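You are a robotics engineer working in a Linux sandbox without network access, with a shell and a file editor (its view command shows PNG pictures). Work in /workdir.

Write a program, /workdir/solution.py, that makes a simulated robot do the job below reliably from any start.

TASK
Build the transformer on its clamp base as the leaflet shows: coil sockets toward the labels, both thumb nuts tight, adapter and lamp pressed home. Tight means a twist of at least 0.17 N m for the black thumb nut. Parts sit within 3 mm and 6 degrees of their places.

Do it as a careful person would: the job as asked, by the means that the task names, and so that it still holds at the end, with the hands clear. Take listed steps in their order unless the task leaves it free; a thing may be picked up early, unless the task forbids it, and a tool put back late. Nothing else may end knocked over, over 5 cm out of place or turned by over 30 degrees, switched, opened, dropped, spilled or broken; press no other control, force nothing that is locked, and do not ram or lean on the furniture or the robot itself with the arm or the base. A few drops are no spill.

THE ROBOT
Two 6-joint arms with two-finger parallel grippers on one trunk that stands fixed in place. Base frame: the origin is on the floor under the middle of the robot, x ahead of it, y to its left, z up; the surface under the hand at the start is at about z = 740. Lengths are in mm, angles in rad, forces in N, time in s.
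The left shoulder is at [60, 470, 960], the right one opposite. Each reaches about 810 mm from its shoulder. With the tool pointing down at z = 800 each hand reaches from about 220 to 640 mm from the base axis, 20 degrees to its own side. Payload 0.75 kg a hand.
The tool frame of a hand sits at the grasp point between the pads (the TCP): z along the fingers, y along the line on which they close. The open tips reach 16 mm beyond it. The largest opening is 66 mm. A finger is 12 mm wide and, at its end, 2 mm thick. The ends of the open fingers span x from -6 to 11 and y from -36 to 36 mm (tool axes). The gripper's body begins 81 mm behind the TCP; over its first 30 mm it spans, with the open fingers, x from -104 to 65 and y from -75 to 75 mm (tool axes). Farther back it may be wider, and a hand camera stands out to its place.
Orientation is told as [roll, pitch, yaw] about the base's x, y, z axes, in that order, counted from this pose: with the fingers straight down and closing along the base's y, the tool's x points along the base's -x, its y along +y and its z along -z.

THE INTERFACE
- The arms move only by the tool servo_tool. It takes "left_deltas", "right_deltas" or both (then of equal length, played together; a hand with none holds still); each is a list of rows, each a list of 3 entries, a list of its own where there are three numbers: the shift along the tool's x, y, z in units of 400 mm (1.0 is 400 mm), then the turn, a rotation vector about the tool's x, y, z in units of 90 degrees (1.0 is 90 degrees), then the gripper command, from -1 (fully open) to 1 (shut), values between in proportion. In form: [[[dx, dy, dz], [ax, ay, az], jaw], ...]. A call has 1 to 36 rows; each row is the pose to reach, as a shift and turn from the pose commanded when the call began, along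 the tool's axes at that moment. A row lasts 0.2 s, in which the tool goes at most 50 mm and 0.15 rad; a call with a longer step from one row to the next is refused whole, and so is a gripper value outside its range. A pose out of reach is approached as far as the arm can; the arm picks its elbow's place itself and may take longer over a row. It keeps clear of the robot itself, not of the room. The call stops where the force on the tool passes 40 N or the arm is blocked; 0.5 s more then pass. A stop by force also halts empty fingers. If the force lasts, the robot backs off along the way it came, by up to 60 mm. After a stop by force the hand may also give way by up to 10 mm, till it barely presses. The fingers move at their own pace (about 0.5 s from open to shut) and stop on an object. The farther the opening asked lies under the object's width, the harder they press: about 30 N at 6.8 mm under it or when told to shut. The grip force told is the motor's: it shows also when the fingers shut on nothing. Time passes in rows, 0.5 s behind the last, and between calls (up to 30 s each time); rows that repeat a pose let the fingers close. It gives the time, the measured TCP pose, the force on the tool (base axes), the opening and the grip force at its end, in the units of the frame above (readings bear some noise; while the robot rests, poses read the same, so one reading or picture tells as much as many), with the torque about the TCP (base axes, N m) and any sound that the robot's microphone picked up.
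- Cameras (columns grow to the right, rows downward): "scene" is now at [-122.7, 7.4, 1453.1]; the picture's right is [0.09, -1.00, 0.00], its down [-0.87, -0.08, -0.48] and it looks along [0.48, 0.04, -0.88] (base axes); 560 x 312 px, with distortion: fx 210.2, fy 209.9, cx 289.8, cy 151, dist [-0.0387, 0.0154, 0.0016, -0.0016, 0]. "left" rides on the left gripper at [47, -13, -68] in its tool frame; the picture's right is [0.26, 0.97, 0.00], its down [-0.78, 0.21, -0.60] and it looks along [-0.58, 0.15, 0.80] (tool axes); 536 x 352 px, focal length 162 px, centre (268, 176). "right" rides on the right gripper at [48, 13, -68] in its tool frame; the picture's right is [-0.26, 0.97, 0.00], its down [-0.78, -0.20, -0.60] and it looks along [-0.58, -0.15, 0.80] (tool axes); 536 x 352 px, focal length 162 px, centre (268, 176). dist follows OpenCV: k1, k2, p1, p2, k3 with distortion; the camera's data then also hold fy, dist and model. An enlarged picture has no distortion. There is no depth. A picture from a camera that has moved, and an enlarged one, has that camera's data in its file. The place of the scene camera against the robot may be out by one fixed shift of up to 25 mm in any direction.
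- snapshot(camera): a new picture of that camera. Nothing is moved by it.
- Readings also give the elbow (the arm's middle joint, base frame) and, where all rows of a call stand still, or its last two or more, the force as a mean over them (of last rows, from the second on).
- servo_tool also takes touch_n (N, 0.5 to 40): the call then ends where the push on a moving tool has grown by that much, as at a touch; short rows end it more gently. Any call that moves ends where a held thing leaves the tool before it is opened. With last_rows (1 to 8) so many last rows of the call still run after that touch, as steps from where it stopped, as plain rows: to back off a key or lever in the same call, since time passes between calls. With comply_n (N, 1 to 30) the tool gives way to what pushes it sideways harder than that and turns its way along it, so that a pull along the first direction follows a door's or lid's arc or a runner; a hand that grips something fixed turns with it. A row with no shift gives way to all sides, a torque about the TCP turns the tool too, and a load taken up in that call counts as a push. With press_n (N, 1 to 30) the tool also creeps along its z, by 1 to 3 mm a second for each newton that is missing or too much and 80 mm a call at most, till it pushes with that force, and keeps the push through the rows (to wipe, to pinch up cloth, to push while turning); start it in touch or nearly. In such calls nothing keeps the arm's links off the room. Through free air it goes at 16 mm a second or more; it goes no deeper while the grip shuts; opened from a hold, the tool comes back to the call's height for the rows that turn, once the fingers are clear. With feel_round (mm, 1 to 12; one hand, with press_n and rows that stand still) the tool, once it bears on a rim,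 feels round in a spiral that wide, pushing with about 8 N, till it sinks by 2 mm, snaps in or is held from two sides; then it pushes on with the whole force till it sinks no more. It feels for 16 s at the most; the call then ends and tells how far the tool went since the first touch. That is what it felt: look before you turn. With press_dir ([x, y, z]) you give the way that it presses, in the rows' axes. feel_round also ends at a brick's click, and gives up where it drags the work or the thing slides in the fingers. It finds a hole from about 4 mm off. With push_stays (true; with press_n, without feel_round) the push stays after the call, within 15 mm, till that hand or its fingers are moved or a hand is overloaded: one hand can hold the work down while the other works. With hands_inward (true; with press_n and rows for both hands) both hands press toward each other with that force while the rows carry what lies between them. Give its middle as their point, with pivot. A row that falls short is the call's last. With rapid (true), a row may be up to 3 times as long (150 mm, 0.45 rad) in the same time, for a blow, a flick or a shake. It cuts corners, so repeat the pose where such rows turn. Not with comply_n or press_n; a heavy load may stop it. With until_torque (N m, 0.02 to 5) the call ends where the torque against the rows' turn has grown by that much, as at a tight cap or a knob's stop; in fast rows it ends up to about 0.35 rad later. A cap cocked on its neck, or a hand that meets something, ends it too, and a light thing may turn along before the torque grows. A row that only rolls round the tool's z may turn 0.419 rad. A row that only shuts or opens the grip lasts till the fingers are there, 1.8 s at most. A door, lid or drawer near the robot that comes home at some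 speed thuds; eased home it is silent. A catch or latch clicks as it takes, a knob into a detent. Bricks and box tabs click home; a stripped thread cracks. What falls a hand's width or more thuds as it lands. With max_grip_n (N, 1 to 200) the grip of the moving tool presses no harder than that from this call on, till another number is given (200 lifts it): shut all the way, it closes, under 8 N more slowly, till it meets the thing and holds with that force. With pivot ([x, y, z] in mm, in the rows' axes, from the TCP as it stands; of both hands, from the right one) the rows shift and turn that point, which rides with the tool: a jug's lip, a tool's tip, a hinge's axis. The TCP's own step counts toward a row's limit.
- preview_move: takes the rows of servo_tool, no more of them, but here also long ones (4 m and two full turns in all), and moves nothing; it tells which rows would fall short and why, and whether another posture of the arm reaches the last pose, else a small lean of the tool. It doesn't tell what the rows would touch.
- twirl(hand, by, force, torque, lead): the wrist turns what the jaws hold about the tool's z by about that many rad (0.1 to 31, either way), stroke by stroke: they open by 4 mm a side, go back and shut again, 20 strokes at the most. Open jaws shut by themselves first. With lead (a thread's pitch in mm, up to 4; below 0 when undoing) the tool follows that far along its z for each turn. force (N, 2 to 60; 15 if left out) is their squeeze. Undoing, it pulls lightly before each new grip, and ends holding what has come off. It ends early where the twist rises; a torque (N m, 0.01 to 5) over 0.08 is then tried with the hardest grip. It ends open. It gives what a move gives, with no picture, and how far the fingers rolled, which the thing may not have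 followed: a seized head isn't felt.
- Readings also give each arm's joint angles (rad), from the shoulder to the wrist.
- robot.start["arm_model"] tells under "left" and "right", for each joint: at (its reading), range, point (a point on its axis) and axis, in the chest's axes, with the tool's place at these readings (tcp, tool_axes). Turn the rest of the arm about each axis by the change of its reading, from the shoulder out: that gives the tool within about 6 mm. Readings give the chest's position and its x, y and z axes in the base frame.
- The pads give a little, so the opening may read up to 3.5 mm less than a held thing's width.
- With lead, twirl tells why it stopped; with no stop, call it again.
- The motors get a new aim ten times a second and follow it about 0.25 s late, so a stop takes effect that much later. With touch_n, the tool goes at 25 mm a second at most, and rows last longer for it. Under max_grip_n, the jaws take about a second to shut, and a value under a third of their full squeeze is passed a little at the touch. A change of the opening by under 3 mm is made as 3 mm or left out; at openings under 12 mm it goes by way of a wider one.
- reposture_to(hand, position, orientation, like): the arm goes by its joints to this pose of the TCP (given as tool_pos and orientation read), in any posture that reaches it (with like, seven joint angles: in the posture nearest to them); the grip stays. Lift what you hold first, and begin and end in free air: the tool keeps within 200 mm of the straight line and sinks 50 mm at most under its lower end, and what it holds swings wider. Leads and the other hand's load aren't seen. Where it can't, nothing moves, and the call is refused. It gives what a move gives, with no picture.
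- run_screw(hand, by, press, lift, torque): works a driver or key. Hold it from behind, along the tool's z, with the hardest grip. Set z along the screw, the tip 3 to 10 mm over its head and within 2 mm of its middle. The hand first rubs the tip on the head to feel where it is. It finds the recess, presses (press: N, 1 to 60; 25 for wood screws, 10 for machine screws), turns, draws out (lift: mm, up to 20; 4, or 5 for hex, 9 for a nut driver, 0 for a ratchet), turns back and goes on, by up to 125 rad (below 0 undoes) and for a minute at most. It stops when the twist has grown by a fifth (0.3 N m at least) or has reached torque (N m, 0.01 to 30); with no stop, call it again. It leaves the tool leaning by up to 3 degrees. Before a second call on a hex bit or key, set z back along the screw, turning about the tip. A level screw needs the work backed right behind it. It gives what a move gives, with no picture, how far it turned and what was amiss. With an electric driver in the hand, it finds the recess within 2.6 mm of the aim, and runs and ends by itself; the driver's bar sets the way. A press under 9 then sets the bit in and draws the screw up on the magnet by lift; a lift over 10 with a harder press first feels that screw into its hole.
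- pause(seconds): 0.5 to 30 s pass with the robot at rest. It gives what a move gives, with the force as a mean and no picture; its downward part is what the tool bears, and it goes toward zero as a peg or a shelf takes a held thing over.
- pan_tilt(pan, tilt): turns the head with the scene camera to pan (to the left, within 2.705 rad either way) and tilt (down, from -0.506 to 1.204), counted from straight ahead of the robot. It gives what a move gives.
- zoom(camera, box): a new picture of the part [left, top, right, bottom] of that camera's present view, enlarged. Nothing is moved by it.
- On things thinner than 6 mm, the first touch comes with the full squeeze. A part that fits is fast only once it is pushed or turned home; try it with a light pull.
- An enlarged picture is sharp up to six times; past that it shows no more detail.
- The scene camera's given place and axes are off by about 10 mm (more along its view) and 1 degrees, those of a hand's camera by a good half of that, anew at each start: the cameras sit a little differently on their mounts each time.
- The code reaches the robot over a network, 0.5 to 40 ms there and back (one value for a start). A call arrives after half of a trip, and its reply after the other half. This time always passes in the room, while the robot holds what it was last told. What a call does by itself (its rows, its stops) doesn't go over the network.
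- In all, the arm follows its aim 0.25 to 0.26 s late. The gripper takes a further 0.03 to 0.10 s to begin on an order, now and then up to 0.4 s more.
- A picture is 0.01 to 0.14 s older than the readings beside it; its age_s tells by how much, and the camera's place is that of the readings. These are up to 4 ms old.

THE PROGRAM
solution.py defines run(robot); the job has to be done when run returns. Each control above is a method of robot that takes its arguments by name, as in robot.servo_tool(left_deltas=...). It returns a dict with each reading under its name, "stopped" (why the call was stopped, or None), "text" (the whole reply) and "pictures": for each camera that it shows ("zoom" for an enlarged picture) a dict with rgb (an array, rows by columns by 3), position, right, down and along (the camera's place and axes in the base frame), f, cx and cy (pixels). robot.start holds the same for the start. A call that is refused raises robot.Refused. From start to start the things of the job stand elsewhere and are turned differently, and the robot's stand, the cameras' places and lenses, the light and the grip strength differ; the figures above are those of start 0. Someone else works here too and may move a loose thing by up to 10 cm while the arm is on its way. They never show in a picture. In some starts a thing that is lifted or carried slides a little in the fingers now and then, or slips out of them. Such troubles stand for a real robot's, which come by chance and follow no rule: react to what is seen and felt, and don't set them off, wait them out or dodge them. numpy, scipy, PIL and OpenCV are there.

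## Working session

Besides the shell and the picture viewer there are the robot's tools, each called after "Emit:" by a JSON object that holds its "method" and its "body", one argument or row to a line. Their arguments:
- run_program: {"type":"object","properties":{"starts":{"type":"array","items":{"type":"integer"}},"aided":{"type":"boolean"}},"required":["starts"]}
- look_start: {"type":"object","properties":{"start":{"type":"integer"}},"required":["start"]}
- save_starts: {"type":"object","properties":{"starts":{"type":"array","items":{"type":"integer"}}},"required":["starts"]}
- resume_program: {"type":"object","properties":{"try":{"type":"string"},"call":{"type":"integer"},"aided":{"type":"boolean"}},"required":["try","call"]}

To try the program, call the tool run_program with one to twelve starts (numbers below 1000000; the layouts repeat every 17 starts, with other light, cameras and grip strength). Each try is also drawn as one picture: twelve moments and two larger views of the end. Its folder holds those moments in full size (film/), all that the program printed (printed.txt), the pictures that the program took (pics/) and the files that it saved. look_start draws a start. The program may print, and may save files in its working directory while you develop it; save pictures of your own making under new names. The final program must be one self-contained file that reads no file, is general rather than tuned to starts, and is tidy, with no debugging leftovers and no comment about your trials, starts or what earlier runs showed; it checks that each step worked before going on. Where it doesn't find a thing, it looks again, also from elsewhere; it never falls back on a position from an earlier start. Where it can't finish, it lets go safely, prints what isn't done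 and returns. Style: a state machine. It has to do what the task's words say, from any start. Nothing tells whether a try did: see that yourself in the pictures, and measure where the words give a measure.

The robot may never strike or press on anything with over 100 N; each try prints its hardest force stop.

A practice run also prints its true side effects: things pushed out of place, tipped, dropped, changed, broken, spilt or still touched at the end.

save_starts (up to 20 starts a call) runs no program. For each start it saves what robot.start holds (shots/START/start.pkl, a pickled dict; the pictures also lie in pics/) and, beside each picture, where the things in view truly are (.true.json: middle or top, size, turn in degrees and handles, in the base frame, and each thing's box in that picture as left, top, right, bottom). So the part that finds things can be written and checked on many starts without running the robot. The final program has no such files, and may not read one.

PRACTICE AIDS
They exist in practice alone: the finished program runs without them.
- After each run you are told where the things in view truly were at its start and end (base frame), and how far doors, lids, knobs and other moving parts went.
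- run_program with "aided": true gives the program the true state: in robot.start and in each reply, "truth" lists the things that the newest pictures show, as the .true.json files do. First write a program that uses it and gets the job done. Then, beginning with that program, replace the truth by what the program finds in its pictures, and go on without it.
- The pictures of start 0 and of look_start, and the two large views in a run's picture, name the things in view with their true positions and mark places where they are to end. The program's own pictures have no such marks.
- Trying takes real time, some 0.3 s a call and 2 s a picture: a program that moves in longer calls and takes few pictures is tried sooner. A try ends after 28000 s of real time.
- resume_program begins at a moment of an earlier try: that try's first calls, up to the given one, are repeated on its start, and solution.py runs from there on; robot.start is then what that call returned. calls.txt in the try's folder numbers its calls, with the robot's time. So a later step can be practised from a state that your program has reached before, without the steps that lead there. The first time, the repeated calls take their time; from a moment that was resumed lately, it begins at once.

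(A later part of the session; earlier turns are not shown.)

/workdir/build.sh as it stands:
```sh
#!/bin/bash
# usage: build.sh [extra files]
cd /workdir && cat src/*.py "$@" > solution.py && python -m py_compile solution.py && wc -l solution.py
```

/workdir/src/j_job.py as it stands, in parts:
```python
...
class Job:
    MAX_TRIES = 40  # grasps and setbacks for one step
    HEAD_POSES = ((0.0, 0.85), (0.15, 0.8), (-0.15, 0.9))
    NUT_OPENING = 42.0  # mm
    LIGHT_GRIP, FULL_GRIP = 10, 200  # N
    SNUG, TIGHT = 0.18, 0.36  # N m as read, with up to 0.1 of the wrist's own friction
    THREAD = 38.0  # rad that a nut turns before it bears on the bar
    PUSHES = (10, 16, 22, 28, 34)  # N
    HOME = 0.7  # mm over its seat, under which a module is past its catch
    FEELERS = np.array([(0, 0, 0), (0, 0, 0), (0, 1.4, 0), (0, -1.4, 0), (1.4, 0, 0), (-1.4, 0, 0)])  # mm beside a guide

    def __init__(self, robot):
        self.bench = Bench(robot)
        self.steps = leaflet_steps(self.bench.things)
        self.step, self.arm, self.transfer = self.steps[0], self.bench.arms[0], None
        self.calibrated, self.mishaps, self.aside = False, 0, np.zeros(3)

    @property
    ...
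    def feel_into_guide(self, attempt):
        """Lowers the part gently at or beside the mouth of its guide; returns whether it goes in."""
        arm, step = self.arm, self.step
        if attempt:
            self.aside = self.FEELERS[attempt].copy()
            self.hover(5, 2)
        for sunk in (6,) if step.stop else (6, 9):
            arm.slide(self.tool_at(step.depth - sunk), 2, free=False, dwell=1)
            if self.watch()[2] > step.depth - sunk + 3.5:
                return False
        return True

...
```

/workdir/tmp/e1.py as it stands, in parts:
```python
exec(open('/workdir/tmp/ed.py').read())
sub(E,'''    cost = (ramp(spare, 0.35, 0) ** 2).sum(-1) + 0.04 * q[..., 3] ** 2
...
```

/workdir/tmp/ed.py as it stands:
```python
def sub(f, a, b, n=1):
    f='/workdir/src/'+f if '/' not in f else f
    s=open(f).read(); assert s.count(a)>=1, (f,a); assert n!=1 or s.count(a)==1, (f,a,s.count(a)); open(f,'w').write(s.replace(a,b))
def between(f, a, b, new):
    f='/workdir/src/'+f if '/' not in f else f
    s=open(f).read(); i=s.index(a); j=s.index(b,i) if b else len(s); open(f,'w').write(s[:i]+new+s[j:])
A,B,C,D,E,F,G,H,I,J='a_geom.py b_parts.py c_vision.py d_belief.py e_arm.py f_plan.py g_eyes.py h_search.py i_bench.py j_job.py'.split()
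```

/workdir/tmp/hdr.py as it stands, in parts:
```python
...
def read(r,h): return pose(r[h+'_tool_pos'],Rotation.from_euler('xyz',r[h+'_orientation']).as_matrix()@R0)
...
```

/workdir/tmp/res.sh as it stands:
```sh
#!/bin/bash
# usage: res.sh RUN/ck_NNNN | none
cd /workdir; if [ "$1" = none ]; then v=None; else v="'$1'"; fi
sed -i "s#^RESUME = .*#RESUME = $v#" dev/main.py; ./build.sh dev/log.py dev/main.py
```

View /workdir/tmp/a.png

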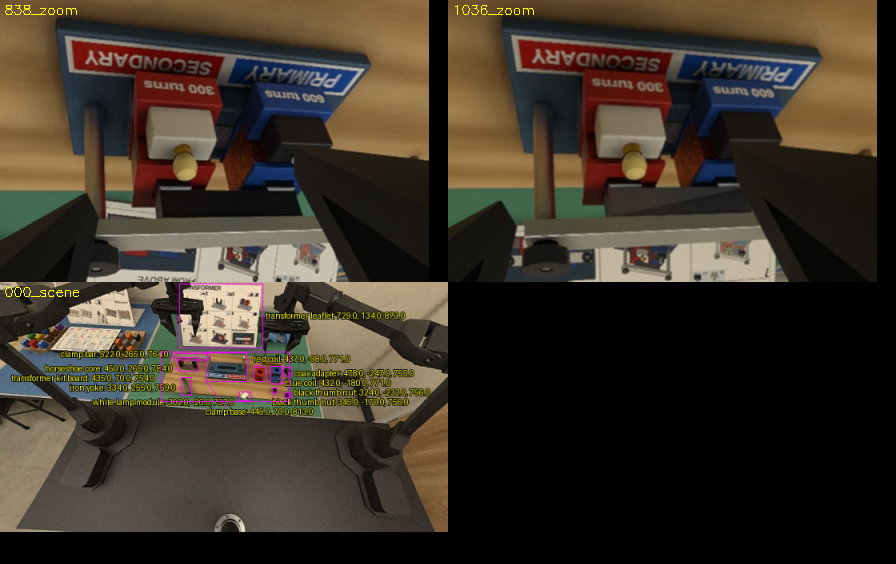

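```bash
cd /workdir; grep -n "lamp" runs/042_start69/trace.txt | head -8 | cut -c1-150; awk '/lamp (left|right) at/{c++} c>=1' runs/042_start69/trace.txt | grep -v "^ *[0-9]* *fit\|JUMP" | cut -c1-170 | head -90
```

```text
19:[15 9s]    locate scene lamp False 1.2 [ 640.6 -247.5  748.5   86.   -31.3  -31.3] 0.68
20:[15 9s]    fit s lamp ok n108 s0.69 v1.00 m0 [ 2.  -0.7 -1.9  0.  -0.  -0. ]
1701:[754 817s] lamp right at [ 648.3 -244.2  748.5   85.2  -34.3  -34.3] grasp [  0.   12.1   6.6  80.2  80.2 -61.5] rest False
1703:[758 827s]    fit r lamp ok n138 s0.53 v1.00 m1 [ 1.6 -0.9  0.1  0.2 -0.3 -0.1]
1704:[762 827s]    locate right lamp False 1.55 [ 649.6 -245.   748.5   85.3  -34.4  -34.4] 0.69
1705:[762 827s]    fit r lamp ok n168 s0.69 v1.00 m0 [-0.   0.  -0.   0.1  0.  -0. ]
1708:[766 832s]    fit r lamp ok n165 s0.57 v1.00 m5 [-0.9 -0.8 -1.4 -0.8  0.  -0.2]
1710:[768 833s]    fit r lamp ok n165 s0.55 v1.00 m1 [ 0.1  0.5  0.  -0.1  0.1 -0. ]
[754 817s] lamp right at [ 648.3 -244.2  748.5   85.2  -34.3  -34.3] grasp [  0.   12.1   6.6  80.2  80.2 -61.5] rest False
[754 817s] == approach (1210)
[758 827s]    fit r lamp ok n138 s0.53 v1.00 m1 [ 1.6 -0.9  0.1  0.2 -0.3 -0.1]
[762 827s]    locate right lamp False 1.55 [ 649.6 -245.   748.5   85.3  -34.4  -34.4] 0.69
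[762 827s]    fit r lamp ok n168 s0.69 v1.00 m0 [-0.   0.  -0.   0.1  0.  -0. ]
[762 827s] == grasp (1222)
[765 832s]    fit r fingers ok n148 s0.52 v1.00 m2 [-0.   0.1 -0.4 -0.1 -0.1  0. ]
[766 832s]    fit r lamp ok n165 s0.57 v1.00 m5 [-0.9 -0.8 -1.4 -0.8  0.  -0.2]
[766 832s]   off [  7.9   0.  -18.7   0.4   0.5   0. ]
[768 833s]    fit r lamp ok n165 s0.55 v1.00 m1 [ 0.1  0.5  0.  -0.1  0.1 -0. ]
[768 833s]   off [  3.9   0.5 -15.4   0.    0.1  -0. ]
[770 835s]    fit r lamp ok n157 s0.52 v1.00 m0 [ 0.1 -0.   0.1 -0.1  0.1 -0. ]
[770 835s]   off [-0.5  0.4  0.3  0.2 -0.2  0.1]
[771 836s]   width 32.8 34 33.3
[773 838s]    fit r lamp ok n134 s0.48 v0.83 m3 [-0.6 -0.8 -1.8 -0.9 -0.1  0.6]
[773 838s]   in hand [ 0.8 -0.  -1.1  0.5  0.3  0.7]
[773 838s] == carry (1236)
[773 838s] == align (1236)
[775 846s]    fit r lamp ok n129 s0.56 v0.86 m3 [ 0.7 -0.2 -0.  -0.2 -1.  -0.4]
[775 846s]    fit r base ok n122 s0.74 v0.38 m5 [-0.5 -0.4  1.4  0.5  0.2 -0.1]
[775 846s]    fit r red coil ok n183 s0.71 v0.88 m3 [ 0.1  0.1 -0.6 -0.2  0.  -0.1]
[775 846s]    fit r blue coil NO n39 s0.27 v0.54 m10 [ 0.1 -0.5 -0.6  0.1 -0.6 -0.2]
[775 846s]    fit r bar ok n24 s0.68 v0.11 m4 [ 0.8  0.  -0.4 -0.2 -0.  -0.2]
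[775 846s]    fit r core ok n52 s0.74 v0.22 m5 [-0.8  0.2 -0.3 -0.1 -0.   0.2]
[775 846s]    fit r yoke ok n30 s0.78 v0.26 m0 [-0.  -0.   0.1 -0.  -0.  -0. ]
[775 846s]    fit r adapter ok n42 s0.62 v0.69 m0 [-0.1  0.   0.1 -0.1  0.  -0.3]
[775 846s]    fit r thumb nut hid n0 s0.00 v0.00 m0 [0. 0. 0. 0. 0. 0.]
[775 846s]    fit r thumb nut hid n0 s0.00 v0.06 m1 [ 0.2 -0.2 -0.2 -0.  -0.   0. ]
[776 846s]    fit s lamp hid n0 s0.00 v0.00 m0 [0. 0. 0. 0. 0. 0.]
[776 846s]    fit s base ok n214 s0.75 v0.21 m2 [-0.5 -0.3  1.4 -0.   0.2 -0.3]
[776 846s]    fit s red coil hid n0 s0.00 v0.00 m0 [0. 0. 0. 0. 0. 0.]
[776 846s]    fit s blue coil ok n67 s0.72 v0.25 m7 [-1.1 -1.1  0.   0.1 -0.1  0.1]
[776 846s]    fit s bar ok n218 s0.73 v0.48 m2 [-0.3  0.5  0.5  0.1 -0.2 -0.2]
[776 846s]    fit s core hid n7 s0.43 v0.04 m0 [-0.3  0.1  0.4 -0.  -0.  -0. ]
[776 846s]    fit s yoke ok n18 s0.83 v0.11 m0 [ 0.3  0.   0.  -0.  -0.  -0. ]
[776 846s]    fit s adapter ok n69 s0.77 v0.58 m4 [-0.7 -0.5 -0.6  0.1 -0.3  0.2]
[776 846s]    fit s thumb nut ok n65 s0.68 v1.00 m1 [ 0.6  0.3 -0.1 -0.   0.  -0.1]
[776 846s]    fit s thumb nut ok n54 s0.72 v0.72 m0 [ 0.7  0.2 -0.9  0.   0.  -0.1]
[776 846s]   off seat [-1.1 -0.5 31.1  0.9 -0.1 -0.3] F [-6.0, -11.5, 3.8] T[ 0. -0. 30.] y180 t1
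[778 848s]    fit r lamp ok n116 s0.47 v0.85 m4 [-0.9  0.1  0.3  0.2  1.6 -0.2]
[778 848s]    fit r base ok n148 s0.73 v0.42 m5 [-0.7 -0.3  1.1  0.3  0.1  0.2]
[778 848s]    fit r red coil ok n156 s0.59 v0.97 m2 [-0.4  0.2 -0.3 -0.1  0.1 -0.1]
[778 848s]    fit r blue coil NO n43 s0.24 v0.67 m3 [ 0.1 -0.5 -0.3  0.  -0.1 -0.2]
[778 848s]    fit r bar ok n21 s0.69 v0.09 m3 [ 0.6  0.  -0.3 -0.2 -0.  -0.2]
[778 848s]    fit r core ok n37 s0.65 v0.14 m3 [-0.6  0.  -0.3 -0.1  0.   0.1]
[778 848s]    fit r yoke ok n49 s0.75 v0.32 m1 [-0.3  0.1  0.1 -0.   0.1  0. ]
[778 848s]    fit r adapter ok n46 s0.64 v0.62 m4 [ 0.4  0.3 -0.5  0.1 -0.5 -0.2]
[778 848s]    fit r thumb nut hid n0 s0.00 v0.00 m0 [0. 0. 0. 0. 0. 0.]
[778 848s]    fit r thumb nut hid n12 s0.79 v0.12 m2 [ 0.3 -0.3 -0.3 -0.  -0.   0. ]
[779 848s]    fit s lamp hid n0 s0.00 v0.00 m0 [0. 0. 0. 0. 0. 0.]
[779 848s]    fit s base ok n222 s0.75 v0.22 m2 [-0.8  0.1  1.5 -0.   0.3 -0.1]
[779 848s]    fit s red coil hid n0 s0.00 v0.00 m0 [0. 0. 0. 0. 0. 0.]
[779 848s]    fit s blue coil ok n75 s0.73 v0.28 m5 [-1.3 -1.   0.5  0.1 -0.1  0.1]
[779 848s]    fit s bar ok n223 s0.73 v0.48 m2 [-0.2  0.6  0.4  0.1 -0.1 -0.2]
[779 848s]    fit s core hid n12 s0.63 v0.06 m0 [-0.  0. -0. -0. -0.  0.]
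[779 848s]    fit s yoke ok n20 s0.84 v0.13 m0 [ 0.1  0.1  0.3 -0.   0.   0. ]
[779 848s]    fit s adapter ok n78 s0.75 v0.62 m3 [-0.5 -0.4 -0.7  0.1 -0.1  0.1]
[779 848s]    fit s thumb nut ok n68 s0.69 v1.00 m1 [ 0.8  0.4 -0.4  0.   0.  -0.1]
[779 848s]    fit s thumb nut ok n47 s0.76 v0.64 m1 [ 0.9  0.2 -1.1  0.   0.  -0. ]
[779 848s]   off seat [ 0.3 -1.4 23.9 -1.5  0.4 -0.1] F [0.3, 3.9, 2.9] T[ 2. -0. 23.] y180 t2
[781 849s]    fit r lamp ok n140 s0.56 v0.84 m7 [-0.6  0.1 -0.1  0.5  2.2  0.2]
[781 849s]    fit r base ok n135 s0.72 v0.41 m4 [-0.9 -0.1  0.7  0.4  0.1  0.3]
[781 849s]    fit r red coil ok n138 s0.46 v0.87 m3 [-0.1  0.1 -0.5 -0.   0.1 -0.1]
[781 849s]    fit r blue coil NO n40 s0.22 v0.70 m4 [ 0.  -0.5 -0.3  0.  -0.2 -0.1]
[781 849s]    fit r bar ok n16 s0.75 v0.07 m1 [ 0.4 -0.  -0.3  0.  -0.   0. ]
[781 849s]    fit r core ok n27 s0.72 v0.11 m3 [-0.4  0.  -0.4 -0.1  0.   0. ]
[781 849s]    fit r yoke ok n42 s0.76 v0.27 m0 [-0.  -0.   0.   0.   0.1  0. ]
[781 849s]    fit r adapter ok n34 s0.60 v0.51 m1 [ 0.   0.2 -0.2 -0.1 -0.1 -0.1]
[781 849s]    fit r thumb nut hid n0 s0.00 v0.00 m0 [0. 0. 0. 0. 0. 0.]
[781 849s]    fit r thumb nut hid n11 s0.76 v0.13 m1 [ 0.3 -0.3 -0.2 -0.  -0.  -0. ]
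[782 849s]    fit s lamp hid n0 s0.00 v0.00 m0 [0. 0. 0. 0. 0. 0.]
[782 849s]    fit s base ok n229 s0.75 v0.23 m2 [-0.8  0.2  1.6 -0.   0.3 -0.1]
[782 849s]    fit s red coil hid n0 s0.00 v0.00 m0 [0. 0. 0. 0. 0. 0.]
[782 849s]    fit s blue coil ok n78 s0.70 v0.29 m5 [-1.  -0.9  0.1  0.1 -0.1  0.1]
[782 849s]    fit s bar ok n224 s0.73 v0.49 m3 [-0.4  0.6  0.6  0.1 -0.1 -0.2]
[782 849s]    fit s core hid n13 s0.63 v0.06 m0 [ 0.   0.1  0.  -0.  -0.   0. ]
[782 849s]    fit s yoke ok n18 s0.83 v0.12 m0 [ 0.1  0.1  0.3 -0.  -0.   0. ]
[782 849s]    fit s adapter ok n81 s0.76 v0.65 m2 [-0.3 -0.3 -0.5  0.  -0.1  0. ]
[782 849s]    fit s thumb nut ok n70 s0.71 v1.00 m1 [ 1.1  0.4 -0.7 -0.   0.  -0. ]
[782 849s]    fit s thumb nut ok n58 s0.73 v0.82 m0 [ 0.8  0.1 -1.   0.   0.  -0. ]
[782 849s]   off seat [-1.   0.2 20.6 -1.5  0.2  0.2] F [-0.2, -1.9, 3.6] T[ 0.  2. 20.] y181 t1
[784 851s]    fit r lamp ok n135 s0.54 v0.85 m0 [-0.3  0.1 -0.1  0.1  0.   0. ]
[784 851s]    fit r base ok n133 s0.72 v0.40 m5 [-0.8 -0.   1.2  0.4  0.2  0.1]
[784 851s]    fit r red coil ok n105 s0.68 v0.72 m3 [-0.3  0.2 -0.4 -0.1  0.2 -0.1]
[784 851s]    fit r blue coil NO n38 s0.20 v0.76 m3 [ 0.1 -0.4 -0.3  0.  -0.1 -0.2]
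[784 851s]    fit r bar ok n26 s0.79 v0.11 m2 [ 0.5 -0.  -0.3  0.1  0.   0. ]
[784 851s]    fit r core ok n19 s0.73 v0.09 m2 [-0.4 -0.  -0.3 -0.  -0.   0. ]
[784 851s]    fit r yoke ok n37 s0.78 v0.24 m0 [-0.1  0.   0.1  0.   0.1  0. ]
[784 851s]    fit r adapter ok n30 s0.52 v0.56 m2 [-0.3  0.2  0.1 -0.1  0.  -0.2]
[784 851s]    fit r thumb nut hid n0 s0.00 v0.00 m0 [0. 0. 0. 0. 0. 0.]
```

```bash
cd /workdir; awk '/lamp (left|right) at/{c++} c>=1' runs/042_start69/trace.txt | grep -v "  fit " | grep "off seat\|==\|SETB\|push\|lamp" | cut -c1-130 | sed -n 8,90p
```

```text
[779 848s]   off seat [ 0.3 -1.4 23.9 -1.5  0.4 -0.1] F [0.3, 3.9, 2.9] T[ 2. -0. 23.] y180 t2
[782 849s]   off seat [-1.   0.2 20.6 -1.5  0.2  0.2] F [-0.2, -1.9, 3.6] T[ 0.  2. 20.] y181 t1
[785 851s]   off seat [ 0.2 -0.2 17.3  0.  -0.1  0.1] F [-3.3, -7.6, 4.8] T[ 1.  0. 17.] y180 t2
[785 851s] == insert (1261)
[788 854s]   off seat [-0.4 -0.6 13.7  0.1  0.1  0.2] F [-8.5, -12.1, 10.2] T[ 1.  0. 13.] y181 t3
[791 856s]   off seat [ 1.1  1.  19.3  0.1 -0.1 -0.1] F [6.1, 13.8, -8.5] T[ 2.  2. 19.] y180 t2
[794 857s]   off seat [ 0.8  0.4 17.6  0.2  0.3 -0. ] F [-2.0, -4.1, 4.6] T[ 2.  2. 16.] y180 t3
[797 860s]   off seat [-0.7 -1.6 12.6  0.1  0.1  0.2] F [-9.3, -16.2, 9.7] T[ 0. -0. 12.] y181 t2
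[800 862s]   off seat [-0.1  2.5 19.8 -0.  -0.4  0.3] F [5.4, 12.7, -9.1] T[ 1.  4. 19.] y181 t2
[803 863s]   off seat [ 0.1  2.2 16.9 -0.  -0.   0.3] F [-2.9, -7.3, 5.3] T[ 1.  4. 16.] y181 t2
[806 866s]   off seat [ 0.7  2.  14.9  0.3  0.   0.3] F [-5.2, -11.4, 8.8] T[ 1.  4. 14.] y181 t3
[809 868s]   off seat [ 2.3 -1.2 21.1 -0.8 -0.1  0. ] F [6.7, 14.3, -9.9] T[ 3.  0. 20.] y180 t2
[812 869s]   off seat [ 1.3 -1.  16.6  0.  -0.1 -0.1] F [-4.9, -12.3, 5.7] T[ 2.  0. 16.] y180 t3
[815 872s]   off seat [-1.2 -1.6 13.3  0.7  0.   0.3] F [-6.3, -11.7, 9.2] T[-1. -0. 12.] y180 t3
[818 874s]   off seat [ 1.7 -0.1 18.3  0.  -0.2 -0.1] F [5.2, 11.6, -8.6] T[ 3.  0. 18.] y180 t3
[821 875s]   off seat [ 2.5 -0.2 16.6  0.2 -0.1  0. ] F [0.1, 4.5, 1.9] T[ 4.  2. 16.] y181 t3
[824 878s]   off seat [ 1.   0.9 15.   0.3  0.1  0.1] F [-9.9, -14.8, 10.3] T[ 2.  2. 14.] y180 t3
[827 880s]   off seat [-0.9 -0.5 18.2  0.2 -0.4  0.2] F [-0.5, -2.9, -6.6] T[ 0.  0. 18.] y181 t2
[830 881s]   off seat [-0.7 -0.7 15.4  0.1  0.2  0. ] F [-5.8, -9.1, 5.3] T[ 0.  0. 15.] y180 t2
[833 883s]   off seat [-1.  -0.8 13.5  0.3 -0.1  0.3] F [-7.7, -12.5, 8.9] T[ 0.  0. 13.] y181 t3
[833 883s] SETBACK lamp it comes down on the rim
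[833 883s] == recover (1347)
[837 886s] == carry (1353)
[837 886s] == align (1354)
[840 888s]   off seat [-0.3  0.3 30.7 -0.3  0.   0.2] F [5.0, 14.0, -9.0] T[ 1.  2. 30.] y180 t2
[843 890s]   off seat [ 0.7 -0.4 21.8 -1.  -0.   0. ] F [-5.6, -13.6, 5.4] T[ 2.  2. 21.] y180 t2
[846 891s]   off seat [-0.8  0.5 19.5  0.2  0.1 -0.2] F [-5.2, -13.0, 4.8] T[ 0.  2. 19.] y180 t2
[849 893s]   off seat [-0.4  0.  17.6  0.4 -0.2  0.1] F [0.7, 4.3, 1.8] T[ 1.  2. 17.] y180 t3
[849 893s] == insert (1374)
[852 895s]   off seat [-1.4 -0.8 13.5  0.3  0.   0.2] F [-8.9, -14.8, 9.8] T[-1.  0. 13.] y180 t3
[855 897s]   off seat [-1.2 -0.9 19.7 -0.   0.2  0.2] F [5.9, 14.0, -8.3] T[ 0.  0. 19.] y180 t2
[858 899s]   off seat [ 1.   0.4 17.   0.2 -0.1 -0. ] F [-4.8, -11.2, 5.4] T[ 2.  2. 16.] y180 t3
[861 901s]   off seat [-0.4  0.5 14.8  0.3  0.  -0.1] F [-6.8, -14.2, 9.8] T[ 0.  2. 14.] y180 t3
[864 903s]   off seat [-0.7  0.8 18.8  0.3 -0.  -0.1] F [6.2, 14.9, -9.4] T[ 0.  2. 18.] y180 t2
[867 905s]   off seat [-0.6  0.8 18.9  0.2 -0.  -0.1] F [4.3, 10.5, -7.4] T[ 0.  2. 18.] y180 t2
[870 907s]   off seat [-2.3  3.1 15.   0.3  0.3  0.2] F [-7.3, -14.5, 9.8] T[-2.  4. 14.] y180 t3
[873 910s]   off seat [ 0.  -0.4 18.8 -0.1  0.   0.1] F [6.5, 13.6, -8.5] T[ 1.  2. 18.] y180 t2
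[876 911s]   off seat [-0.2 -0.4 14.7 -0.3  0.   0.1] F [-5.4, -14.0, 5.9] T[ 0.  2. 14.] y180 t2
[879 914s]   off seat [-0.4 -1.6 12.7 -0.2  0.2  0.1] F [-4.4, -10.4, 5.8] T[ 0. -0. 12.] y180 t2
[882 916s]   off seat [-0.3 -0.8 19.5 -0.1 -0.1  0.3] F [5.8, 13.6, -9.2] T[ 0.  0. 19.] y180 t2
[885 917s]   off seat [ 1.5 -0.2 17.9 -0.  -0.  -0.1] F [-4.0, -10.7, 4.9] T[ 2.  2. 17.] y180 t2
[888 920s]   off seat [ 1.6  0.1 14.5  0.4  0.1 -0.4] F [-8.3, -13.2, 9.3] T[ 2.  2. 14.] y180 t3
[891 922s]   off seat [-1.6 -0.7 18.6  0.1 -0.2 -0.3] F [-0.3, -2.2, -7.2] T[-1.  0. 18.] y180 t2
[894 923s]   off seat [-2.5  0.7 18.5  0.4  0.2  0.1] F [0.4, 3.6, 3.5] T[-2.  2. 17.] y180 t2
[897 926s]   off seat [-1.7  0.7 14.8  0.3  0.1  0.1] F [-7.9, -12.7, 10.5] T[-1.  2. 14.] y180 t2
[897 926s] SETBACK lamp it comes down on the rim
[897 926s] == recover (1460)
[901 929s] == carry (1465)
[901 929s] == set_down (1465)
[909 941s] == choose (1481)
[909 941s] lamp right at [ 404.5 -215.2  757.5  -80.9   46.7  -46.6] grasp [  0.   -8.7  10.7 -95.8  95.8  47.3] rest False
[909 941s] == approach (1482)
[912 946s] == grasp (1485)
[923 955s] == carry (1496)
[923 955s] == align (1496)
[926 961s]   off seat [-2.5 -0.8 32.6 -1.   0.2 -0. ] F [1.2, 4.3, 3.8] T[-2. -0. 31.] y180 t2
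[929 963s]   off seat [-0.7  0.4 23.6 -0.1 -0.   0.2] F [1.0, 1.6, 3.1] T[ 0.  2. 23.] y180 t3
[932 965s]   off seat [ 0.5 -0.1 19.9  0.2 -0.2  0.1] F [2.7, 0.7, 4.1] T[ 1.  0. 18.] y180 t3
[935 966s]   off seat [ 0.7 -0.9 17.5 -0.2  0.  -0.1] F [-5.6, -8.2, 3.7] T[ 1.  0. 17.] y180 t3
[935 966s] == insert (1517)
[938 969s]   off seat [-0.9 -0.2 14.   0.1  0.1  0.3] F [-10.4, -13.4, 10.3] T[-1.  2. 13.] y180 t3
[941 971s]   off seat [-1.6  0.5 20.6 -1.1  0.   0.2] F [3.9, 7.3, -6.5] T[-1.  2. 20.] y180 t3
[944 973s]   off seat [ 0.   1.7 17.4  1.1  0.2  0. ] F [1.9, 1.2, 3.7] T[ 1.  4. 17.] y180 t4
[947 975s]   off seat [-0.4  1.9 14.6  0.2 -0.1  0.2] F [-6.4, -10.0, 6.5] T[ 0.  4. 14.] y180 t4
[950 977s]   off seat [-0.4  1.7 21.6  0.8  0.1 -0. ] F [1.7, 2.5, -7.7] T[ 0.  4. 21.] y180 t4
[953 979s]   off seat [ 1.3  2.1 16.6 -0.9 -0.   0. ] F [-6.8, -13.2, 2.5] T[ 2.  4. 16.] y180 t3
[956 981s]   off seat [-0.6  2.9 14.5 -0.  -0.1 -0.1] F [-6.6, -15.3, 7.1] T[ 0.  4. 14.] y180 t4
[959 983s]   off seat [-0.5 -1.1 20.4  0.6 -0.3 -0.2] F [8.2, 14.2, -7.3] T[ 0.  0. 20.] y179 t4
[962 985s]   off seat [-0.1 -0.1 19.1  0.2  0.2 -0.2] F [7.3, 13.9, -5.9] T[ 0.  2. 19.] y179 t3
[965 987s]   off seat [-1.1 -2.1 11.2 -0.2  0.   0.3] F [-8.1, -15.3, 5.8] T[-1. -0. 10.] y180 t3
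[968 989s]   off seat [-1.3 -2.4 11.1  0.5 -0.1  0.4] F [-8.5, -13.2, 8.2] T[-1. -0. 10.] y180 t4
[968 989s] == press (1568)
[970 991s]   push 10 [-3.4, -7.1, 13.0] None T[-1. -0.  3.] y180 t3
[972 991s]   off seat [-0.7 -2.4  4.2 -0.2  0.   0.2] F [-3.4, -7.1, 13.0] T[-1. -0.  3.] y180 t3
[974 993s]   push 16 [1.0, -1.6, 16.0] None T[ 0. -0.  2.] y179 t3
[976 993s]   off seat [-0.5 -2.2  3.5 -0.3  0.   0.3] F [1.0, -1.6, 16.0] T[ 0. -0.  2.] y179 t3
[978 995s]   push 22 [4.8, 10.7, 21.7] snap T[ 1. -2. -2.] y179 t3
[978 995s] == release (1580)
[981 998s] == check (1584)
[984 1003s]   check lamp 0.75 [ 0.5 -1.4  0.7  3.1  0.2 -0.2] T[ 1.  0. -1.] y180 t1
[984 1003s] == choose (1588)
[984 1003s] == finish (1588)
[985 1008s] == report (1591)
```

```bash
cd /workdir; cat tmp/t42.py | head -30; python tmp/t42.py $(ls runs | grep ^042) 2>&1 | cut -c1-260
```

```text
exec(open('/workdir/tmp/lib2.py').read())
import sys,re
for run in sys.argv[1:]:
    log=load(run); T={}; last=None; out=[]
    states={int(m.group(1)):m.group(2) for m in re.finditer(r'\[(\d+) \d+s\] == (\w+)',open(rundir(run)+'/trace.txt').read())}
    for i,l in enumerate(log):
        for t in l[2].get('truth') or []: T[t['name']]=t
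        if 'iron yoke' in T and 'horseshoe core' in T and 'clamp base' in T:
            b=T['clamp base']; R=rot_z(b['yaw']*DEG)
            d=(np.array(T['iron yoke']['centre'])-b['centre'])@R; c=(np.array(T['horseshoe core']['centre'])-b['centre'])@R
            if norm(d[:2])<8 and abs(T['iron yoke']['centre'][2]-843)<1.5:
                v=(tuple(d[:2].round(1)),tuple(c[:2].round(1)),round(T['iron yoke']['yaw']-b['yaw'],1))
                if v!=last:
                    st=states[max(k for k in states if k<=i)]
                    out.append(f'{i}{st[:4]} y{d[0]:.0f},{d[1]:.0f} c{c[0]:.0f},{c[1]:.0f} {v[2]:.0f}')
                last=v
    o=[x for k,x in enumerate(out) if k==0 or x.split(' ',1)[1]!=out[k-1].split(' ',1)[1]]
    print(run,' | '.join(o[:16]))
print(T['iron yoke'])
042_start64 229land y2,-0 c0,0 0 | 232rele y1,-0 c0,0 0 | 571run_ y2,-0 c0,0 0 | 582run_ y1,-0 c0,0 0 | 583run_ y2,-0 c0,0 0 | 590tigh y1,-0 c0,0 0 | 605tigh y2,-0 c0,0 0 | 608tigh y1,-0 c0,0 0 | 611tigh y2,-0 c0,0 0 | 616tigh y1,-0 c0,0 0 | 678inse y2,-0 c0,0
042_start65 233alig y-1,0 c0,0 0 | 236land y0,0 c0,0 0 | 238rele y-0,-1 c0,0 0 | 239rele y1,-1 c0,0 0 | 309rele y1,-2 c0,0 0 | 470tigh y-0,-2 c0,0 0 | 478tigh y1,-2 c1,-0 0 | 618run_ y-0,-2 c0,0 0 | 622run_ y1,-2 c1,-0 0 | 623run_ y-0,-2 c0,0 0 | 629run_ y1,-2
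042_start66 390alig y-1,0 c0,0 180 | 393land y0,0 c0,1 180 | 531run_ y0,0 c0,0 180 | 561run_ y-1,0 c0,0 180 | 577tigh y0,0 c0,0 180 | 770tigh y-1,0 c-1,0 180 | 875pres y-1,-1 c-1,0 180 | 879pres y-1,-1 c-1,-1 180 | 882rele y-1,1 c-1,0 180 | 925pres y0,0 c0,0 1
042_start67 235land y1,-0 c0,0 0 | 483tigh y2,-0 c1,-0 0 | 490tigh y1,-0 c1,-0 0 | 497tigh y2,-0 c1,-0 0 | 535rele y1,-0 c1,-0 0 | 587run_ y2,-0 c1,-0 0 | 634run_ y1,-0 c0,0 0 | 640run_ y2,-0 c1,-0 0 | 665run_ y1,-0 c0,0 0 | 742pres y0,0 c0,0 0 | 743pres y-0,-
042_start68 278land y0,1 c0,0 180 | 284land y-1,0 c0,0 180 | 287land y0,1 c0,0 180 | 293land y-1,0 c0,0 180 | 296land y-2,0 c0,0 180 | 302land y-2,-2 c0,0 180 | 305land y-2,-1 c0,0 180 | 314land y1,-1 c0,0 180 | 320land y1,-0 c0,0 180 | 480run_ y1,-0 c0,1 180 
042_start69 246land y1,1 c0,0 0 | 370run_ y1,-0 c0,0 0 | 460tigh y1,1 c0,0 0 | 677tigh y1,-0 c0,0 0 | 693tigh y1,1 c0,0 0 | 739pres y1,-0 c0,0 0 | 747rele y1,-1 c1,-1 0 | 748rele y1,1 c1,-0 0 | 798inse y1,1 c0,0 0 | 970pres y1,-0 c0,0 0 | 979rele y1,1 c0,0 0
042_start70 228alig y0,1 c0,1 180 | 231land y1,2 c0,1 180 | 240land y1,1 c0,1 180 | 243rele y0,1 c0,1 180 | 278inse y1,1 c0,1 180 | 339inse y1,1 c0,0 180 | 370run_ y0,1 c0,0 180 | 526inse y1,1 c0,0 180 | 540run_ y1,1 c1,-0 180 | 778pres y1,-0 c1,-0 180 | 783re
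042_start71 230land y0,0 c0,0 0 | 626inse y0,0 c0,0 -1 | 631pres y0,0 c0,0 0 | 635rele y-0,-1 c0,0 0 | 636rele y0,0 c0,0 0 | 690inse y0,1 c0,0 0 | 693inse y0,1 c0,1 0 | 697pres y0,0 c0,0 0 | 709rele y-0,-1 c-0,-1 0 | 710rele y-0,-1 c0,0 0
042_start72 294land y0,2 c-1,0 1 | 296land y1,2 c-1,0 1 | 303land y0,0 c-1,0 1 | 305rele y0,0 c0,0 1 | 306rele y0,1 c0,0 1 | 444run_ y0,1 c0,1 1 | 572run_ y0,1 c-1,1 1 | 593run_ y0,0 c-1,0 1 | 621run_ y0,1 c-1,1 1 | 623run_ y0,1 c0,1 1 | 669tigh y0,1 c0,0 1 | 
042_start73 221land y0,1 c0,0 180 | 230land y0,0 c0,0 180 | 233rele y-0,-1 c0,0 180 | 415tigh y1,-1 c0,0 180 | 425tigh y-0,-1 c0,0 180 | 635inse y0,0 c0,0 180 | 637pres y0,0 c0,1 180 | 639pres y-0,-1 c0,0 180 | 647pres y-0,-2 c0,0 180 | 669gras y0,0 c0,0 180 |
042_start74 245land y1,1 c0,1 0 | 251land y2,-0 c0,1 0 | 263land y0,1 c0,1 0 | 272land y1,-1 c0,1 0 | 278land y1,-0 c0,1 0 | 281land y0,1 c0,1 0 | 284rele y1,1 c0,1 0 | 361inse y1,1 c1,-0 1 | 364inse y1,1 c0,0 1 | 468tigh y0,1 c0,0 1 | 581run_ y1,1 c0,0 1 | 66
042_start78 226land y1,1 c0,1 180 | 244land y0,0 c0,1 180 | 452tigh y0,1 c0,1 180 | 591run_ y0,0 c0,1 180 | 605run_ y0,1 c0,1 180 | 633tigh y0,0 c0,1 180 | 655tigh y0,0 c0,0 179 | 739pres y-0,-1 c0,0 179 | 743rele y-0,-1 c0,0 180 | 744rele y0,1 c0,0 180 | 847p
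{'name': 'iron yoke', 'centre': [496.0, 120.0, 843.0], 'size': [90.0, 20.0, 20.0], 'yaw': 89.0, 'tilt': 0, 'foot_top_z': [833.0, 853.0]}
```

```bash
cd /workdir; cat > tmp/p1.py <<'E'
exec(open('/workdir/tmp/ed.py').read())
sub(J,'''    FEELERS = np.array([(0, 0, 0), (0, 0, 0), (0, 1.4, 0), (0, -1.4, 0), (1.4, 0, 0), (-1.4, 0, 0)])  # mm beside a guide''',
'''    FEELERS = [(0, 0), (0, 0), (0, 1.4), (0, -1.4), (1.4, 0), (-1.4, 0), (0, -2.6), (0, 2.6)]  # mm beside a guide''')
sub(J,'self.aside = self.FEELERS[attempt].copy()','self.aside = np.r_[self.FEELERS[attempt], 0.0]')
E
python tmp/p1.py; tmp/res.sh none
```

```text
2731 solution.py
```

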